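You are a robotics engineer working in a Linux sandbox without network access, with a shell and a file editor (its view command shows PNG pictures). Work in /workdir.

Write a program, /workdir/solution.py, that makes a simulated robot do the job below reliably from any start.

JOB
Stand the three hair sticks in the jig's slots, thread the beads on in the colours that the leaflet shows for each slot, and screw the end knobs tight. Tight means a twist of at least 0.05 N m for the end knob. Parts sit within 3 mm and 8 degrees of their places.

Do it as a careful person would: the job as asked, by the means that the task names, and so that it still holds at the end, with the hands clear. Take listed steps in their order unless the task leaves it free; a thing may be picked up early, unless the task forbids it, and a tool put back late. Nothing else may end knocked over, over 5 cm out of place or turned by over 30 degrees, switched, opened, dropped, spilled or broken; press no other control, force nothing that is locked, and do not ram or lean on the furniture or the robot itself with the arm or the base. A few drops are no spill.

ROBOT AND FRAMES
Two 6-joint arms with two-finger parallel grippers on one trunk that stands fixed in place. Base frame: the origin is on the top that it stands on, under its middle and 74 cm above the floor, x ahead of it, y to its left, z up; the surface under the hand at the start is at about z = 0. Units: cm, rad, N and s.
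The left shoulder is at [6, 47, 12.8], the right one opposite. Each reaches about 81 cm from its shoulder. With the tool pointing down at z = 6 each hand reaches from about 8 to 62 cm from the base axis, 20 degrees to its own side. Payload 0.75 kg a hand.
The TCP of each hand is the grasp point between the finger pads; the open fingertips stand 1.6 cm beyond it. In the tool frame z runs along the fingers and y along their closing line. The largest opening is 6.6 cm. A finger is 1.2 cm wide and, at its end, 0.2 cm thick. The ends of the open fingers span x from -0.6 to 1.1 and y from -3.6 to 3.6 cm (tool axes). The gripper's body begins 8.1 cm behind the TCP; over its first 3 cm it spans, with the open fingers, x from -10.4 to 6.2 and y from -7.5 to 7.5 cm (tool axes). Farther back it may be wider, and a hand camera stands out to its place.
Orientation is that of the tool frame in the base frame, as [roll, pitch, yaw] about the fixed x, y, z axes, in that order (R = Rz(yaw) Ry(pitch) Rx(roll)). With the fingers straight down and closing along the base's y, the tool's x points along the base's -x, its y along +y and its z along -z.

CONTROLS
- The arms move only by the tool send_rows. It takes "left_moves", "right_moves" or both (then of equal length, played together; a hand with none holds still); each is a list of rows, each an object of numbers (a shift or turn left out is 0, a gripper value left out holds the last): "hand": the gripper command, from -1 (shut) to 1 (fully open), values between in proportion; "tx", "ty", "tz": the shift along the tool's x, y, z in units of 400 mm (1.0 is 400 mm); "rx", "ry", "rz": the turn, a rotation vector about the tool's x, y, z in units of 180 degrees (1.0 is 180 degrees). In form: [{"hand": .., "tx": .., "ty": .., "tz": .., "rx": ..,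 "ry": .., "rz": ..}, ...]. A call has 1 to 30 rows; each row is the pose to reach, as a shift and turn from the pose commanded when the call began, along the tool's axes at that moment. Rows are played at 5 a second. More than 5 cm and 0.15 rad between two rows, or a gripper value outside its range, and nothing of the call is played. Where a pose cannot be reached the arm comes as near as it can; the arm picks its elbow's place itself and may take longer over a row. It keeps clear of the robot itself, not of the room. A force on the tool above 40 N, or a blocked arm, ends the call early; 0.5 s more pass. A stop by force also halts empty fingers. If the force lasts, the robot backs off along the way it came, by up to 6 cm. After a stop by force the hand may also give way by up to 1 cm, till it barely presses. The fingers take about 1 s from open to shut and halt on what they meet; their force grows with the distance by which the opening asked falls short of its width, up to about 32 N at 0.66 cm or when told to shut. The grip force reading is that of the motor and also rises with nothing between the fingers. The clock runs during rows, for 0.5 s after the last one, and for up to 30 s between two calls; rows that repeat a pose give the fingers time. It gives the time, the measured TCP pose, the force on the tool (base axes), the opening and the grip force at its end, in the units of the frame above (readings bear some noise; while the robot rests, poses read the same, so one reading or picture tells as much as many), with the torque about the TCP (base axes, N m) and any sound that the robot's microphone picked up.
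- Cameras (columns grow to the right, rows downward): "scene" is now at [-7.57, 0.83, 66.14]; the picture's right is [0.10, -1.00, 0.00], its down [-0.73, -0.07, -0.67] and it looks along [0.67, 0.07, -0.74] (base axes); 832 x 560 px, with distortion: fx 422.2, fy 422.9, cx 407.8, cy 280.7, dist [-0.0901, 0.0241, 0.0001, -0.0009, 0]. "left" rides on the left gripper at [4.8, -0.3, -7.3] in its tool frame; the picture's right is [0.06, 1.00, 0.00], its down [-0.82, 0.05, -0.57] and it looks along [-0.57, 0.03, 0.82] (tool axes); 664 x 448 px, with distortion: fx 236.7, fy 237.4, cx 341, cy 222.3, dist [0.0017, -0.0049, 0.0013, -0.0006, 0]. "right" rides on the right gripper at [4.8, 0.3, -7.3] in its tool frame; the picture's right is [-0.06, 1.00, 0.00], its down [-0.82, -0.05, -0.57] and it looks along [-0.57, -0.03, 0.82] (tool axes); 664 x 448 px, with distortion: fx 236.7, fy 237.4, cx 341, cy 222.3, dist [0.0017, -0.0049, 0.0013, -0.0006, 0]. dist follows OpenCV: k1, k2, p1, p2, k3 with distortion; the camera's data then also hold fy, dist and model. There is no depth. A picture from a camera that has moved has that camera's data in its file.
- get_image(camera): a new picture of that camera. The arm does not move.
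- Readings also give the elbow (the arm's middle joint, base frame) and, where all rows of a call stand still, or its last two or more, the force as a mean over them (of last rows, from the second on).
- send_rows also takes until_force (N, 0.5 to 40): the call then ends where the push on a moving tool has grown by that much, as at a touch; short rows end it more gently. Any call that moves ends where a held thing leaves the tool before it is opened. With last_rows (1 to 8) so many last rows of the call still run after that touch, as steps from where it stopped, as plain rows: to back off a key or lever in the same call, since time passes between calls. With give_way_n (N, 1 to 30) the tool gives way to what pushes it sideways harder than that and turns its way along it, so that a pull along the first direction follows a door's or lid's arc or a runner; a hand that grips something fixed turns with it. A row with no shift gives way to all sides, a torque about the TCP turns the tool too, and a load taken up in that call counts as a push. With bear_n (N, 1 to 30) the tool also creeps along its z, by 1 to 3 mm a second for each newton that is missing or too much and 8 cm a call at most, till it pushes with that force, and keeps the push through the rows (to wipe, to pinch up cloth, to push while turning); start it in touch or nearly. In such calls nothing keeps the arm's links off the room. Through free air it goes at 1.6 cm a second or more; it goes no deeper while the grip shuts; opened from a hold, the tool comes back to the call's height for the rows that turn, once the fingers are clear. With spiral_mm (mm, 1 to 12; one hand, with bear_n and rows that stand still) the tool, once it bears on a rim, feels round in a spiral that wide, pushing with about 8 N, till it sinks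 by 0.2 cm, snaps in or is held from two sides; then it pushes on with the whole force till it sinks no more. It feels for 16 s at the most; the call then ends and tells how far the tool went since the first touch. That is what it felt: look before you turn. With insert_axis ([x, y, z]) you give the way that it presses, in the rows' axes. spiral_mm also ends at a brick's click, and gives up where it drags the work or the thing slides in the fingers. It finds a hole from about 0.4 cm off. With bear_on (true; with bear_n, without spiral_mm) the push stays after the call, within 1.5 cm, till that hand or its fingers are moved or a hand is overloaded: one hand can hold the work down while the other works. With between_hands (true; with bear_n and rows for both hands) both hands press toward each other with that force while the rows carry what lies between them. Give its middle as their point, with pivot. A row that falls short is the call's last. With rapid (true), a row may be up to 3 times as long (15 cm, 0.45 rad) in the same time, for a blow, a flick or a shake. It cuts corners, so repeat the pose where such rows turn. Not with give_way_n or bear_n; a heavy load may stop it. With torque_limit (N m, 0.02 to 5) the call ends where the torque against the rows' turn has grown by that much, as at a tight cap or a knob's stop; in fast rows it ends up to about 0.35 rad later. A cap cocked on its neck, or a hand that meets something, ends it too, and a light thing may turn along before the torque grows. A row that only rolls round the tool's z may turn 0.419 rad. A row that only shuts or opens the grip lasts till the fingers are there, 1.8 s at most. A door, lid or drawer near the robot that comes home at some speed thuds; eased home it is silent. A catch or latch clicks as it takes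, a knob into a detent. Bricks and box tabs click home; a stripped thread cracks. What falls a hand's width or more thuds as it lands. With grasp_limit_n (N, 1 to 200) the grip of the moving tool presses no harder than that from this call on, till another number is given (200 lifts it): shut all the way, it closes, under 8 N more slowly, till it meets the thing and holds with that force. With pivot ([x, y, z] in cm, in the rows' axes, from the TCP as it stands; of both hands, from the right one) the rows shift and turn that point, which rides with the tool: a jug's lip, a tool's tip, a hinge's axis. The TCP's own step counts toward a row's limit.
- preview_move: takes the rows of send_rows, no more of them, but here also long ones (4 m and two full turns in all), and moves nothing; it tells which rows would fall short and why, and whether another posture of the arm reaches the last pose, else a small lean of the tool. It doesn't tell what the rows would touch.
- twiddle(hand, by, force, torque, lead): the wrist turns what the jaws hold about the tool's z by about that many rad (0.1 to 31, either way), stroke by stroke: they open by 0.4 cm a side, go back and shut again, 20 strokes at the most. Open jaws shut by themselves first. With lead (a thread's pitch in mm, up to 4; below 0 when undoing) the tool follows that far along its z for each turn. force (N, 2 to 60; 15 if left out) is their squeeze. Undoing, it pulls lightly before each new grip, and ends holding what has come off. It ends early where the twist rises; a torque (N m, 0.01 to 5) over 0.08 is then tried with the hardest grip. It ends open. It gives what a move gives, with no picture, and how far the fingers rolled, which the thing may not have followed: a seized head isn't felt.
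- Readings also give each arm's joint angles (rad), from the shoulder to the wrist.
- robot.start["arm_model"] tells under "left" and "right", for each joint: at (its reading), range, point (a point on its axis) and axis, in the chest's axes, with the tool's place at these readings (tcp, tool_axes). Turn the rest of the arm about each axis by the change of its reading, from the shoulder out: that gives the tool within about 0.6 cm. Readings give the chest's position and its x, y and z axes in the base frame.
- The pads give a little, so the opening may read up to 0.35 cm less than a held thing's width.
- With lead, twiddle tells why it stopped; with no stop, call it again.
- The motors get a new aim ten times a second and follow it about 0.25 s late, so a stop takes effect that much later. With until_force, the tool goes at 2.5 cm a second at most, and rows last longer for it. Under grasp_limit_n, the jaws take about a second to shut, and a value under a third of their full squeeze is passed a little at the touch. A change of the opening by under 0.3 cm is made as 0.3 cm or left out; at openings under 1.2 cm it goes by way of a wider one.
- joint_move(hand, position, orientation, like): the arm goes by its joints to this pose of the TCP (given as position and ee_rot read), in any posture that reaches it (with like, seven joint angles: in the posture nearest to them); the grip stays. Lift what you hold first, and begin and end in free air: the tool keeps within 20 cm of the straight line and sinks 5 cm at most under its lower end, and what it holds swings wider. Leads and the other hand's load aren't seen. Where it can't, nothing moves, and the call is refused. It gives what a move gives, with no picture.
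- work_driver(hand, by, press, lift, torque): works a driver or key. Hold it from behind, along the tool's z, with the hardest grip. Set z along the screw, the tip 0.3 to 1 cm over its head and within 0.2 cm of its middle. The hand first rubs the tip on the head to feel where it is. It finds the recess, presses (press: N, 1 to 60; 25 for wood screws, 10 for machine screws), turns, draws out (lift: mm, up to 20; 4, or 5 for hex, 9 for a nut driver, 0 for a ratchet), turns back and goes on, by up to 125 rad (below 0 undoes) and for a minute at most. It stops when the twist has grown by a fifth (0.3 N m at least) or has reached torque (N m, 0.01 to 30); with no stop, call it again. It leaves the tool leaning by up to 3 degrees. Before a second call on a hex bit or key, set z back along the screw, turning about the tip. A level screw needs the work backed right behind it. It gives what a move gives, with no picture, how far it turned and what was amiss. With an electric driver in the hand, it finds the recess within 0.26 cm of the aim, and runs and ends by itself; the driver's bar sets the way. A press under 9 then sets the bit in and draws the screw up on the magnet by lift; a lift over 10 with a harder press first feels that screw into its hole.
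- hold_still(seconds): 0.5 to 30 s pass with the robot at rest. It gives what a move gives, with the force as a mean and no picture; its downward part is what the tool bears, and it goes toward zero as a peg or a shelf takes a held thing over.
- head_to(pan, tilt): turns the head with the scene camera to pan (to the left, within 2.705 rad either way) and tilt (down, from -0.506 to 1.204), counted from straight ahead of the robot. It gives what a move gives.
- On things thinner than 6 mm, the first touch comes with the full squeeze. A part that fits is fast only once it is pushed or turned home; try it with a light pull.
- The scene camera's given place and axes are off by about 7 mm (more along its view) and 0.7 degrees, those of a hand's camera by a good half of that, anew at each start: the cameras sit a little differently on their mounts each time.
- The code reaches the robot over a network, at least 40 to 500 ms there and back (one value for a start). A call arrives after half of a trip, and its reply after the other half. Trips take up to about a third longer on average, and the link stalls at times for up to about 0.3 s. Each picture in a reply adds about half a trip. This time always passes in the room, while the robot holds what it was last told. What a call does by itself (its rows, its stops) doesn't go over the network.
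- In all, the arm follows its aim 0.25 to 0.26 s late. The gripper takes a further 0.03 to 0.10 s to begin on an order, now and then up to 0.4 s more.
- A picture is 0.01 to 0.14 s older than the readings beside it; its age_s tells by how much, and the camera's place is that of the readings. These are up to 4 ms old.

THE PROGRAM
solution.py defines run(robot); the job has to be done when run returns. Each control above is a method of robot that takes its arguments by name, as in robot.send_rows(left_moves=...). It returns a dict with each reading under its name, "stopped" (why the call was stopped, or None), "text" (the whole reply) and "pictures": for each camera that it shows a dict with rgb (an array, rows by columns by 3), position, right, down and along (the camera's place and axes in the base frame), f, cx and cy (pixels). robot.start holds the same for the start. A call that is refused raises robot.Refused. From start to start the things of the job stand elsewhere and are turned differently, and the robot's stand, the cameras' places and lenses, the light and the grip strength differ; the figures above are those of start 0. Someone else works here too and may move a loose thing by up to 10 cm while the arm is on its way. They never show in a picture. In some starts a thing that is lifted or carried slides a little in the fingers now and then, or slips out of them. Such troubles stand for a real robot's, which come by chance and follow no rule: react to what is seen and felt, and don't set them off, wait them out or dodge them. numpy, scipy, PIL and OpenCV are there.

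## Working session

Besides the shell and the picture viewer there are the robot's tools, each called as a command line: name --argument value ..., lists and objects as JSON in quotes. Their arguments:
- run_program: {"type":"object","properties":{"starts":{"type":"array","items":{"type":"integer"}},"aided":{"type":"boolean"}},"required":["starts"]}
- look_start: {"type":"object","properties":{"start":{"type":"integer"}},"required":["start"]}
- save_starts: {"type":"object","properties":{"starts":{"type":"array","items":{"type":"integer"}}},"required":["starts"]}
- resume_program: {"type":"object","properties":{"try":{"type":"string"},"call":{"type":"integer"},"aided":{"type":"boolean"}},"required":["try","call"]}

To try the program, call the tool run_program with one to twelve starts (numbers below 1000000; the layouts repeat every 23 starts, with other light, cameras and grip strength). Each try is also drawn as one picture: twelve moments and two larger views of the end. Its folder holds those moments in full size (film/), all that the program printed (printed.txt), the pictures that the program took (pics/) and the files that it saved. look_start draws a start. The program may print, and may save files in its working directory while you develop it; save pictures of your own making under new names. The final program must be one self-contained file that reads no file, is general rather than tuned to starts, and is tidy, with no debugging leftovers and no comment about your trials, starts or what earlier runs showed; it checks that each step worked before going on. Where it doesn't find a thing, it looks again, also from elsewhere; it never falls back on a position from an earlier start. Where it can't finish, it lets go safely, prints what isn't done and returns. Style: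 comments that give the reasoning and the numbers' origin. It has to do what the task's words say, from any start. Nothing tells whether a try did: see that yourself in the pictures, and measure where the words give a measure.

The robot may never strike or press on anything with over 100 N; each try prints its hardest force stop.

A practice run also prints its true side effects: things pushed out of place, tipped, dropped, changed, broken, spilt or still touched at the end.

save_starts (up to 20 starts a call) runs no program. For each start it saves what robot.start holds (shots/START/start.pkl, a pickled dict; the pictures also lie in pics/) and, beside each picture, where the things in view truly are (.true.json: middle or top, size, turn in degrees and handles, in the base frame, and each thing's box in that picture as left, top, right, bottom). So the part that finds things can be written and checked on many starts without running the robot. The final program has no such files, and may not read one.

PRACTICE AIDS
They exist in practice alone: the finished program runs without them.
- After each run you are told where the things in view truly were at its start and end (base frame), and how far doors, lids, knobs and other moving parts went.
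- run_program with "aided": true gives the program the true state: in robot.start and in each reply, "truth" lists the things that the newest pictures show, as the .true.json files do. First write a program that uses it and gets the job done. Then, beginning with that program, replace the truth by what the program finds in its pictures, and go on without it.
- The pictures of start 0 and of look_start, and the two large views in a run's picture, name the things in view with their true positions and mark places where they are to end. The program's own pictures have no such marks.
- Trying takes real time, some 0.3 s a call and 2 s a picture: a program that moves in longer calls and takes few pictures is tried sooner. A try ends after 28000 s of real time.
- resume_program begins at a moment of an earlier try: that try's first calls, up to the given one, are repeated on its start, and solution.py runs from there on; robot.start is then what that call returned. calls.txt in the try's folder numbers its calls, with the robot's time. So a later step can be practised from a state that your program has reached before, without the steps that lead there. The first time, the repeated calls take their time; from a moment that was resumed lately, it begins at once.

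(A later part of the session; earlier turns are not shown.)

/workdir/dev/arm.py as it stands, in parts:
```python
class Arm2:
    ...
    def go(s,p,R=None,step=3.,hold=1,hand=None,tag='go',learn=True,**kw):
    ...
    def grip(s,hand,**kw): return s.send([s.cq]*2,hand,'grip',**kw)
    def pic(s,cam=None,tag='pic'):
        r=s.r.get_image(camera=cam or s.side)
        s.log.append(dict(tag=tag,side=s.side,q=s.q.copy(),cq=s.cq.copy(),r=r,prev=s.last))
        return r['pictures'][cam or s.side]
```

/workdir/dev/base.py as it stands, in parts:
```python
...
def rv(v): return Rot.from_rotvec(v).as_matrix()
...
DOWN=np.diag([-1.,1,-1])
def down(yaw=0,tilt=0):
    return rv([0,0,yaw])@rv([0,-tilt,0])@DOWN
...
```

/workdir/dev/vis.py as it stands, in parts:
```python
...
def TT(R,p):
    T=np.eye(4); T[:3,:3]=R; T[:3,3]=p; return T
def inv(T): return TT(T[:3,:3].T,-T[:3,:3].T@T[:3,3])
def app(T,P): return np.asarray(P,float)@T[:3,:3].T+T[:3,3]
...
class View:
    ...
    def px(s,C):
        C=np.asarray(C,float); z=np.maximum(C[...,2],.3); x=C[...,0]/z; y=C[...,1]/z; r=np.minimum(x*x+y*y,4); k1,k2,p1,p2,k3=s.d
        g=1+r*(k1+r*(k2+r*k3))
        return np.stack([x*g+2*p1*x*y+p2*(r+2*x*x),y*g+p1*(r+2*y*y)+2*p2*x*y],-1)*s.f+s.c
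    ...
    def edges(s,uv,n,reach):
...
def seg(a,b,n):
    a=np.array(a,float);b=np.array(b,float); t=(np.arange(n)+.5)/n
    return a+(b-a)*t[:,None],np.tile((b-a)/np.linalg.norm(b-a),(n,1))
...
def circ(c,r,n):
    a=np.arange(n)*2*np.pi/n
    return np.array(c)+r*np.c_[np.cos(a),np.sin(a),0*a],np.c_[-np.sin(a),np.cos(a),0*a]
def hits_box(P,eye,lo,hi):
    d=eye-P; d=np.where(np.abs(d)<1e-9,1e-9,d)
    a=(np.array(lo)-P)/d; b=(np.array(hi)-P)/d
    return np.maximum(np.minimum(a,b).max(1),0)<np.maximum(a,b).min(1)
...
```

View /workdir/v/a.png

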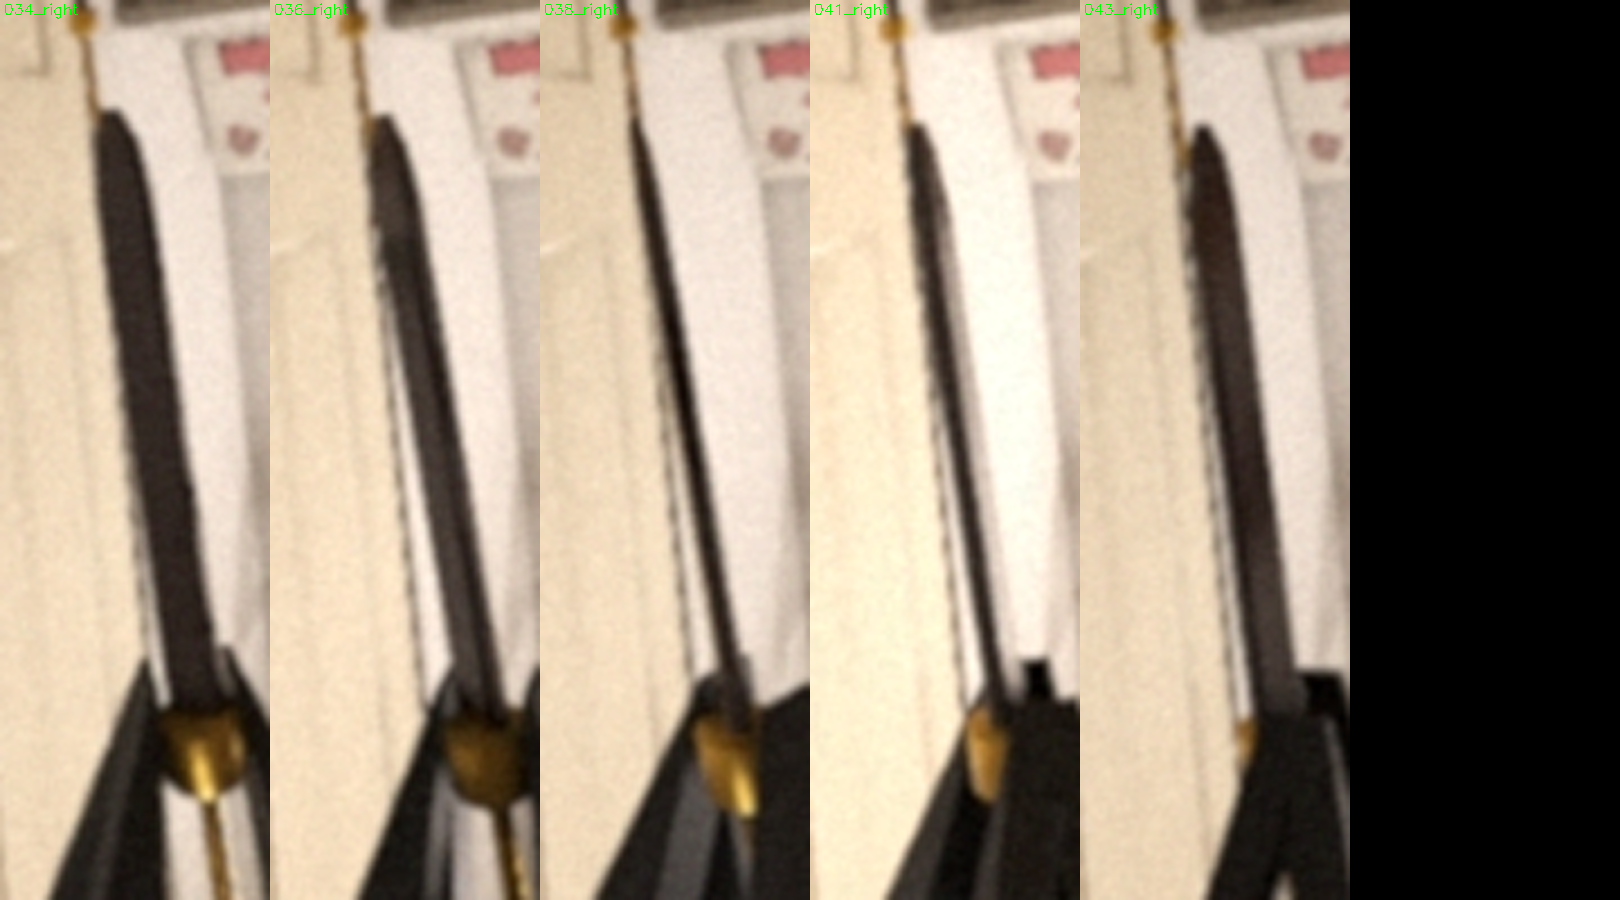

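View /workdir/v/b.png

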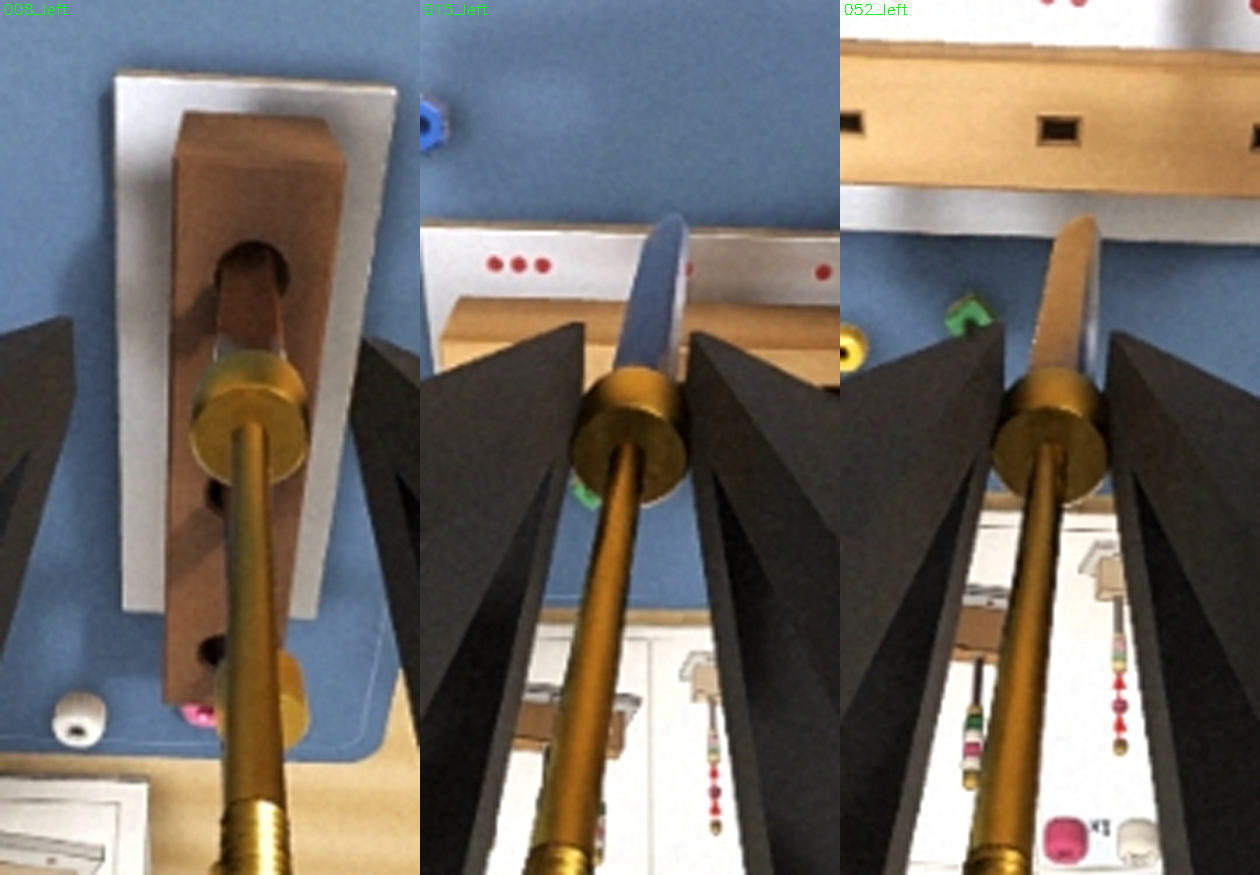

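View /workdir/v/c.png

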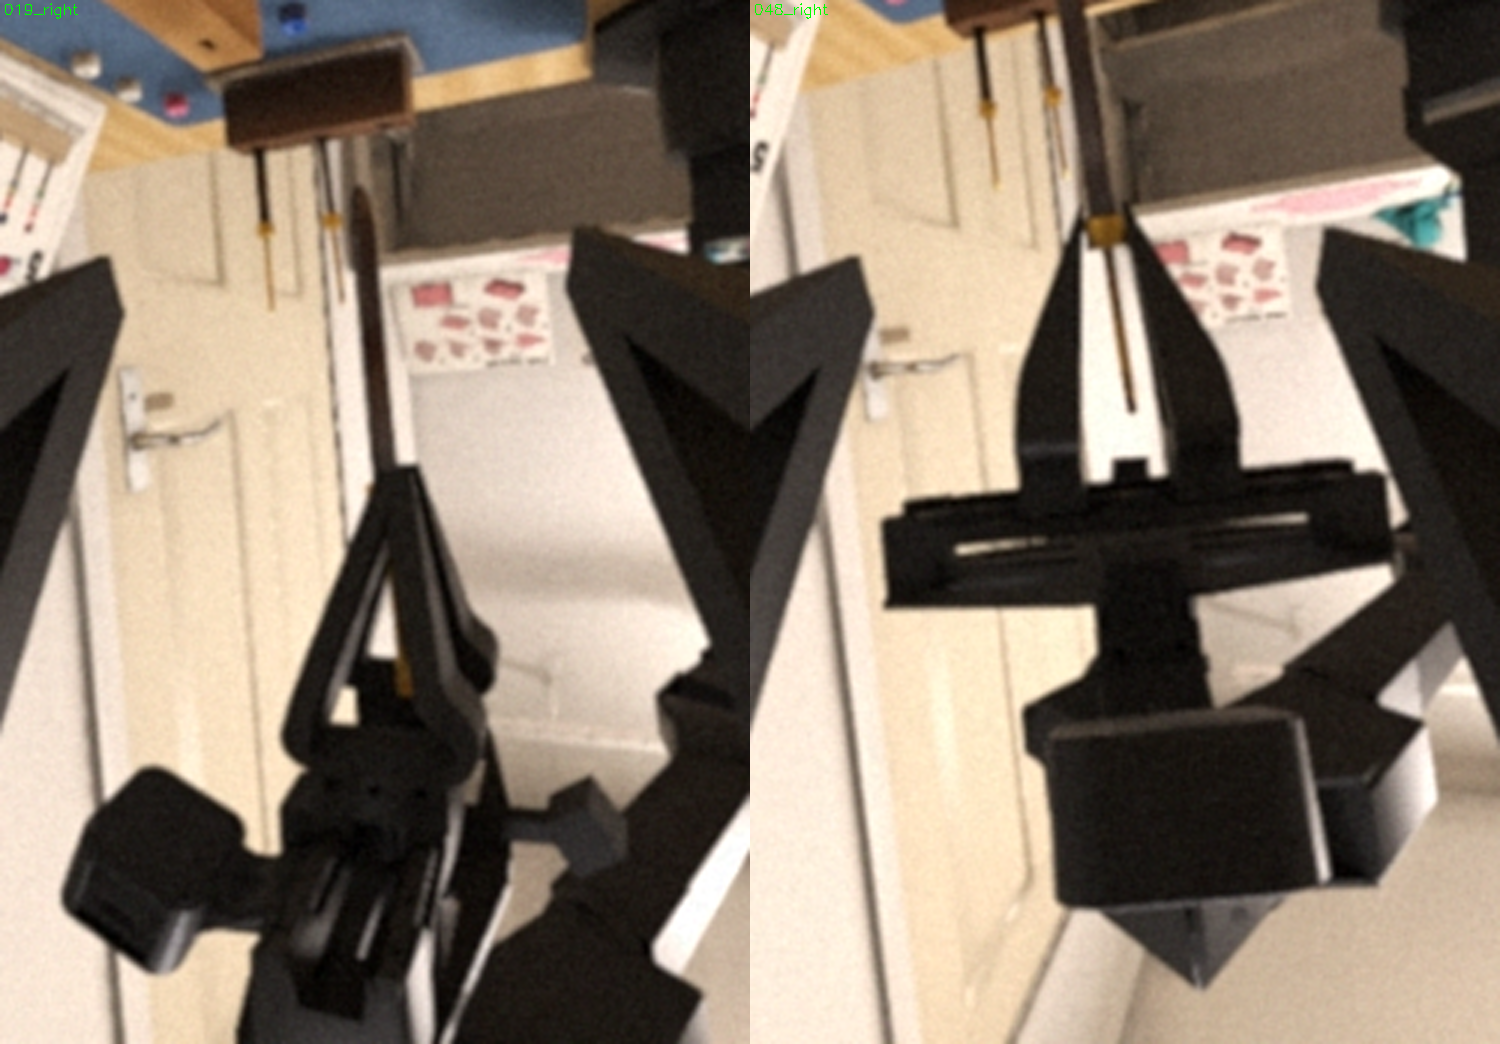

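```bash
cd /workdir; python3 - <<'E'
import json,pickle,numpy as np,cv2
names={}
im=np.full((800,900,3),255,np.uint8)
col=dict(green=(0,160,0),white=(150,150,150),pink=(180,80,255),blue=(255,0,0),yellow=(0,200,230),end=(0,90,160),hair=(0,0,0))
P=lambda x,y:(int(600-y*10),int(700-x*10))
for i in range(12):
    T={}
    for c in ['scene','left','right']:
        for t in json.load(open(f'shots/{i}/pics/000_{c}.true.json'))['things']:
            T[(t['name'],tuple(t['centre']))]=t
    B=np.array([k[1] for k in T if 'bead' in k[0] and 'jig' not in k[0] or 'knob' in k[0]])
    D=np.linalg.norm(B[:,None]-B[None],axis=2)+np.eye(len(B))*99
    dl=np.hypot(B[:,0]-6,B[:,1]-47)
    print(i,len(B),'minsep %.1f'%D.min(),'left dist',np.sort(dl).round(0)[[0,-4,-3,-2,-1]],'xmax',B[:,0].max(),[(k,t['yaw'],t['size']) for k,t in T.items() if not any(w in k[0] for w in (' bead','knob','stick'))])
    for k in T:
        if k[0].split()[0] in col: cv2.circle(im,P(*k[1][:2]),7,col[k[0].split()[0]],-1)
cv2.rectangle(im,P(33-4.1,17-9.4),P(33+4.1,17+9.4),(0,0,0),1)
for r in (56,60): cv2.circle(im,P(6,47),r*10,(0,0,255),1); cv2.circle(im,P(6,-47),r*10,(255,0,0),1)
cv2.imwrite('v/a.png',im)
E
```

```text
0 13 minsep 3.5 left dist [30. 55. 61. 65. 71.] xmax 48.4 []
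1 13 minsep 4.4 left dist [14. 56. 59. 60. 61.] xmax 46.6 []
2 13 minsep 4.2 left dist [25. 60. 61. 65. 65.] xmax 49.6 []
3 13 minsep 4.1 left dist [17. 54. 55. 65. 72.] xmax 53.2 []
4 13 minsep 4.0 left dist [20. 54. 55. 57. 58.] xmax 43.5 []
5 13 minsep 4.8 left dist [21. 51. 53. 56. 59.] xmax 49.6 []
6 13 minsep 5.1 left dist [19. 52. 54. 55. 56.] xmax 44.6 []
7 13 minsep 3.9 left dist [18. 51. 51. 53. 57.] xmax 47.4 []
8 13 minsep 3.9 left dist [19. 52. 53. 57. 64.] xmax 46.3 []
9 13 minsep 4.4 left dist [24. 52. 54. 60. 78.] xmax 54.4 []
10 13 minsep 3.8 left dist [17. 48. 54. 55. 57.] xmax 37.8 []
11 13 minsep 4.2 left dist [28. 52. 58. 59. 71.] xmax 51.9 []
```

View /workdir/v/a.png

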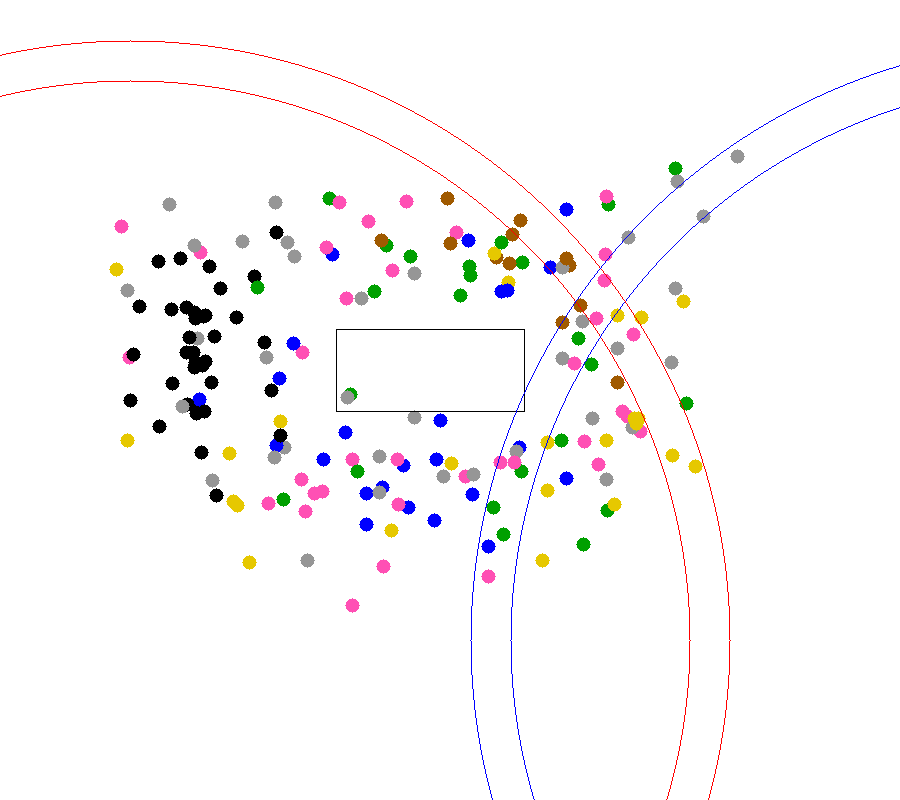

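```bash
cd /workdir; cat >> dev/vis.py <<'E'
PLATE=(4.15,9.44,1.33); BLOCK=(1.59,8.18,5.6); PITCH=5.8
DOTS=np.array([(-2.89,y,PLATE[2]) for y in (-6.7,-5.8,-4.9,-.45,.45,5.8)])
def flat(x,y,yaw): return TT(rv([0,0,yaw]),[x,y,0])
def ortho(v,T,z,box,res):
    x,y=np.meshgrid(np.arange(box[0],box[1],res),np.arange(box[2],box[3],res),indexing='ij')
    C=app(inv(T),np.stack([x,y,np.full_like(x,z)],-1)); uv=v.px(C).astype(np.float32)
    h,w=v.im.shape[:2]
    ok=(C[...,2]>1)&(uv[...,0]>1)&(uv[...,0]<w-2)&(uv[...,1]>1)&(uv[...,1]<h-2)&(np.hypot(C[...,0],C[...,1])<2*C[...,2])
    return cv2.remap(v.im,uv[...,0],uv[...,1],cv2.INTER_LINEAR,borderMode=cv2.BORDER_REPLICATE),ok
def blur(a,s): return cv2.GaussianBlur(a,(0,0),s)
def shifted(a,d): return cv2.warpAffine(a,np.float32([[1,0,-d[1]],[0,1,-d[0]]]),a.shape[::-1])
def find_jig(v,T,box,yaws):
    res=.15
    a,ok=ortho(v,T,PLATE[2],box,res); red=np.log((a[...,0]+20)/(a[...,1]+20))
    red=np.clip(blur(red,1.3)-cv2.morphologyEx(blur(red,1.3),cv2.MORPH_OPEN,np.ones((9,9))),0,.3)*ok/.3
    b,ok=ortho(v,T,BLOCK[2],box,res); g=blur(np.log(b[...,0]+20),1.5)
    dark=np.clip(cv2.morphologyEx(g,cv2.MORPH_CLOSE,np.ones((11,11)))-g,0,.5)*ok/.5
    dark=cv2.dilate(dark.astype(np.float32),np.ones((7,7))); red=red.astype(np.float32); red1=cv2.dilate(red,np.ones((3,3)))
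    best=(-1,None)
    for yaw in yaws:
        R=rv([0,0,yaw])
        d=[shifted(red1,R@p/res) for p in DOTS]; s=[shifted(dark,R@[0,y,0]/res) for y in (-PITCH,0,PITCH)]
        gap=np.max([shifted(red,R@[DOTS[0,0],y,0]/res) for y in (-3,3,4.5,7.1)],0)
        sc=(np.mean(d,0)+np.min(d,0)+np.mean(s,0)+np.min(s,0))/4-gap/2
        sc=blur(sc,1); i=np.unravel_index(sc.argmax(),sc.shape)
        if sc[i]>best[0]: best=(sc[i],(box[0]+i[0]*res,box[2]+i[1]*res,yaw))
    return best
def jig_model():
    S=[]
    for (x,y,z),nx in ((PLATE,14),(BLOCK,8),((*BLOCK[:2],PLATE[2]),8),((*PLATE[:2],0),14)):
        c=[(-x,-y,z),(x,-y,z),(x,y,z),(-x,y,z)]
        S+=[seg(c[i],c[(i+1)%4],[nx,30][i%2]) for i in range(4)]
    S+=[circ(d,.286,10) for d in DOTS]
    return np.vstack([s[0] for s in S]),np.vstack([s[1] for s in S]),np.concatenate([[i]*len(s[0]) for i,s in enumerate(S)])
JP,JT,JI=jig_model()
def jig_edges(v,T,reach):
    Ti=inv(T); C=app(Ti,JP); uv=v.px(C); d=v.px(app(Ti,JP+.01*JT))-uv; d/=np.linalg.norm(d,axis=1)[:,None]+1e-9; n=np.c_[d[:,1],-d[:,0]]
    off,s,a,b=v.edges(uv,n,reach); eye=T[:3,3]; lo=np.array(BLOCK)-.03
    vis=~hits_box(JP,eye,lo*[-1,-1,0],lo+[0,0,0])&(C[:,2]>2)
    for k,(ax,sg) in enumerate([(1,-1),(0,1),(1,1),(0,-1)]):
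        if sg*eye[ax]>PLATE[ax]: vis&=JI!=k
        if sg*eye[ax]>BLOCK[ax]-.5: vis&=JI!=k+4
        if sg*eye[ax]<BLOCK[ax]+2: vis&=JI!=k+8
        vis&=JI!=k+12
    ok=vis&(s>12)&(a.max(1)>62)&(b.max(1)>62)
    return JP[ok],(uv+off[:,None]*n)[ok],n[ok]
E
cat > dev/a4.py <<'E'
import sys; sys.path.insert(0,'dev')
from vis import *
from scipy.optimize import least_squares
ims=[]
for i in range(12):
    d=pickle.load(open(f'shots/{i}/start.pkl','rb')); v=View(d['pictures']['scene']); t=time.time()
    sc,j=find_jig(v,v.T,(15,55,-10,40),np.radians(np.arange(-45,46,3)))
    print(i,sc,np.array(j),np.degrees(j[2]),time.time()-t)
    a,ok=ortho(v,inv(flat(*j))@v.T,0,(-22,38,-40,36),.15); ims.append(a[::-1,::-1,::-1].astype(np.uint8))
cv2.imwrite('v/a.png',np.vstack([np.hstack(ims[k:k+3]) for k in range(0,12,3)]))
E
python3 dev/a4.py
```

```text
0 0.96342665 [33.45 17.45  0.  ] 0.0 0.23736882209777832
1 0.96366817 [34.2 16.4  0. ] 0.0 0.1924574375152588
2 0.97564054 [37.5  17.45  0.  ] 0.0 0.18981504440307617
3 0.8128311 [37.8 17.9  0. ] 0.0 0.19524526596069336
4 0.7991852 [32.85 17.45  0.  ] 0.0 0.20478415489196777
5 0.9681306 [32.85 17.3   0.  ] 0.0 0.1889514923095703
6 0.88307196 [33.15 17.6   0.  ] 0.0 0.19422149658203125
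7 0.8799857 [32.25 21.8   0.  ] 0.0 0.19643545150756836
8 0.97727334 [32.55 16.55  0.  ] 0.0 0.1977708339691162
9 0.9751146 [39.3  16.55  0.  ] 0.0 0.19070744514465332
10 0.9812838 [32.55 16.85  0.  ] 0.0 0.19462037086486816
11 0.8579299 [38.7  17.75  0.  ] 0.0 0.2201378345489502
```

View /workdir/v/a.png

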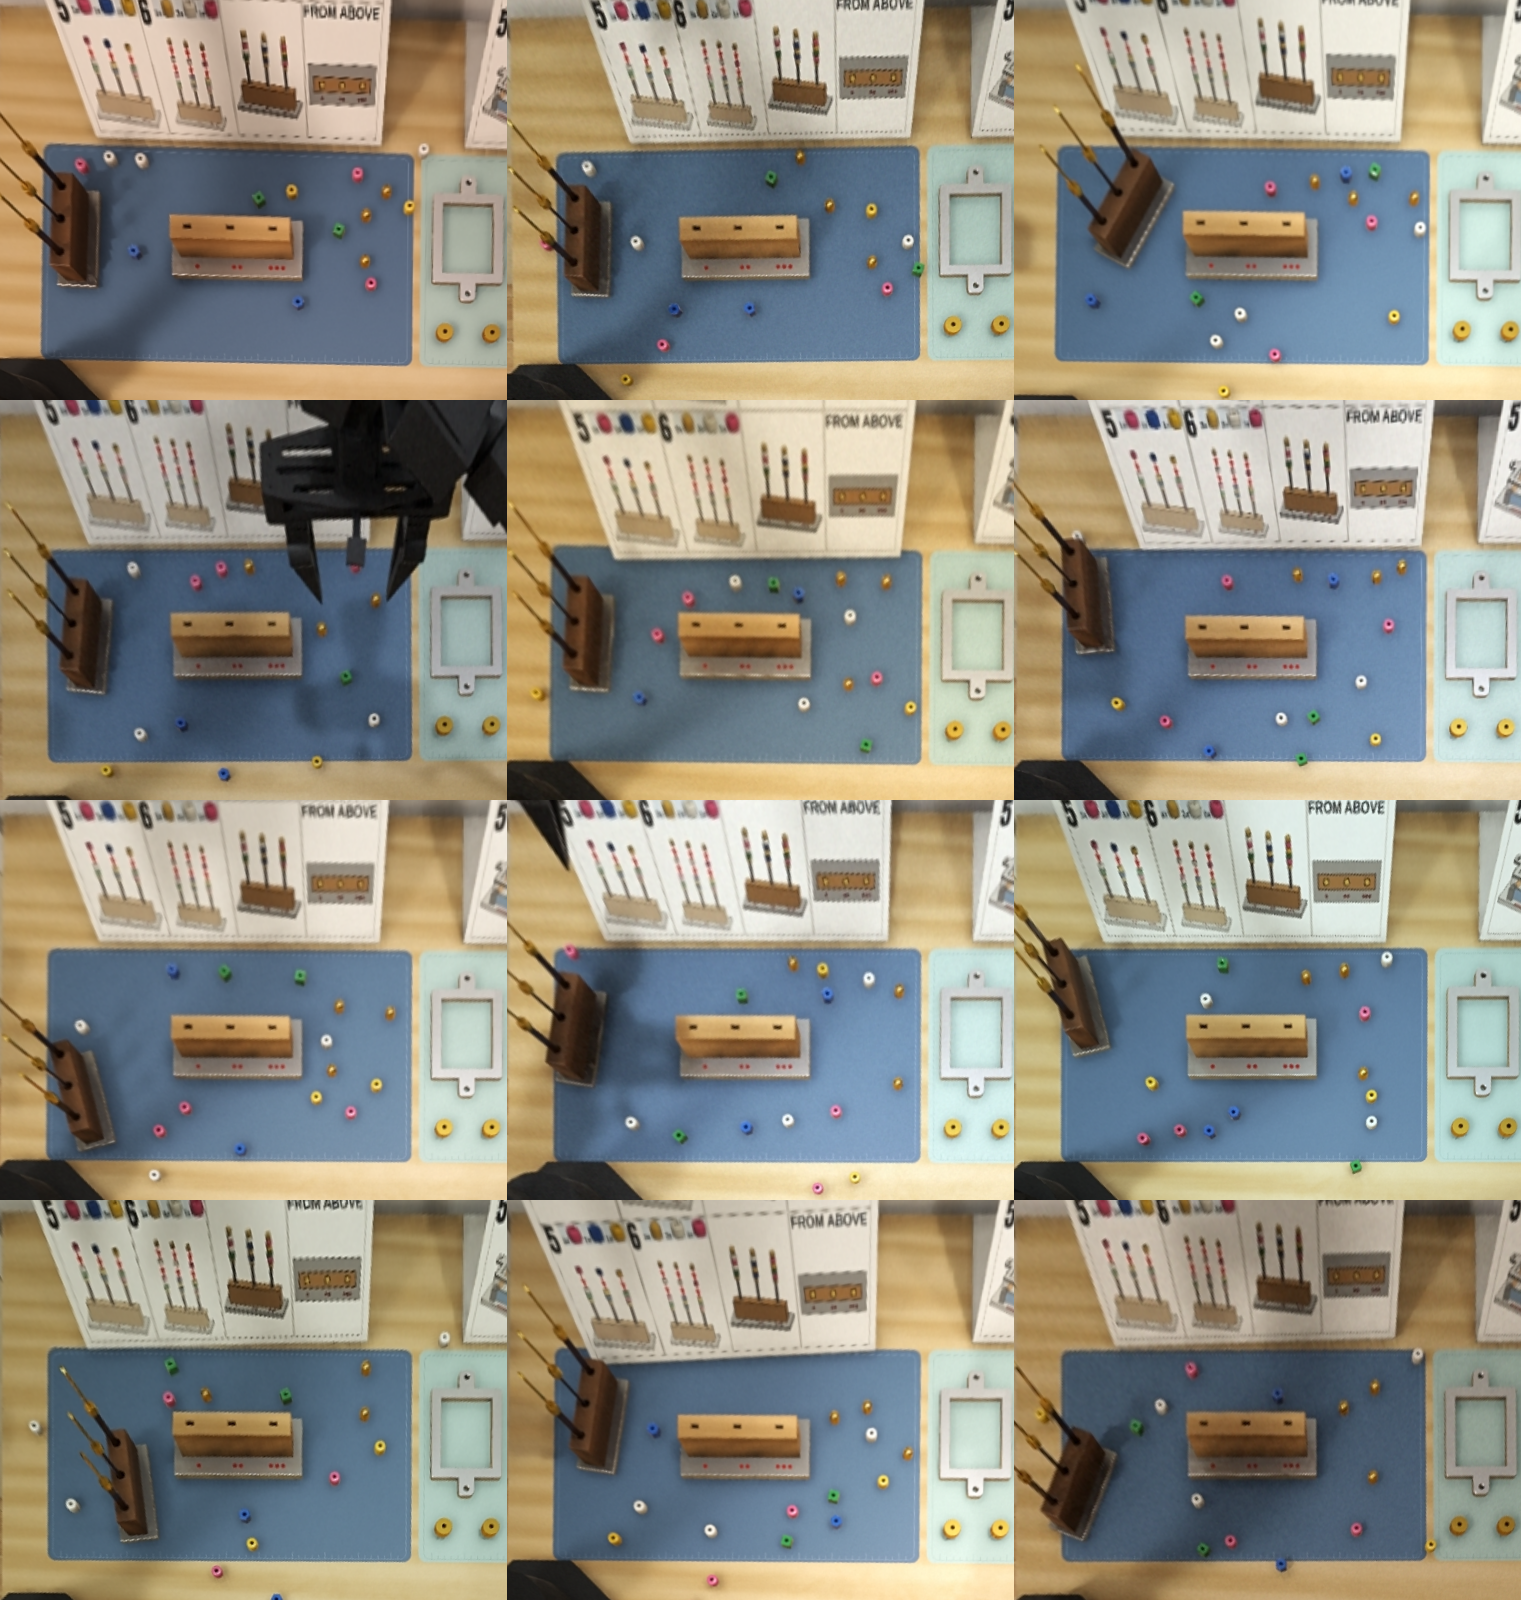

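```bash
cd /workdir; cat > dev/e4.py <<'E'
def reach(A,p,yaw):
    p=np.array(p,float); sh=A.k.pt[1]; a=np.arctan2(p[1]-sh[1],p[0]-sh[0])
    for t in np.arange(0,.9,.05):
        R=rv([0,0,a])@rv([0,-t,0])@rv([0,0,yaw-a])@DOWN
        w=p-20.1*R[:,2]
        if np.linalg.norm(w-sh)<57: return p,R
def run(robot):
    log=[]
    L=Arm2(robot,'left',log); R=Arm2(robot,'right',log)
    try:
        L.go([*L.p[:2],30],down(0)); R.go([*R.p[:2],28],down(0))
        L.pic(tag='open'); L.grip(0.); L.pic(tag='half'); L.grip(-.6); L.pic(tag='narrow'); L.grip(1.)
        R.go([25,-35,28],down(0)); L.go([22,50,32],down(0))
        robot.head_to(pan=.33,tilt=.95)
        v=View(L.pic('scene',tag='scene'))
        sc,j=find_jig(v,v.T,(15,55,-10,40),np.radians(np.arange(-45,46,3))); J=np.array([j[0],j[1],0]); print(sc,j)
        for p,y in [([-10,22,24],0),([4,22,23],0),([4,22,23],-1),([0,6,22],-.9),([0,0,22],0),([0,0,21],.8),([-11,2,21],0),([-10,-12,20],0),([3,-14,20],0),([3,-12,20],1),([6,0,21],-.3),([0,0,14],0)]:
            L.go(*reach(L,J+p,y)); L.pic(tag='survey')
        L.go(J+[0,0,28],down(0)); L.go([25,45,30],down(0))
        for p,y in [([-10,-20,22],0),([-6,-16,20],1.2),([4,-22,20],1.2),([6,-22,18],0),([0,-12,20],.5)]:
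            R.go(*reach(R,J+p,y)); R.pic(tag='survey')
        R.go([25,-35,28],down(0))
        print(L.x.T*1000,R.x.T*1000)
    finally:
        pickle.dump((robot.start,log),open('log.pkl','wb'))
E
(cat dev/base.py; grep -v 'from base' dev/vis.py; cat dev/arm.py dev/e4.py) > solution.py
```

```text
(no output)
```

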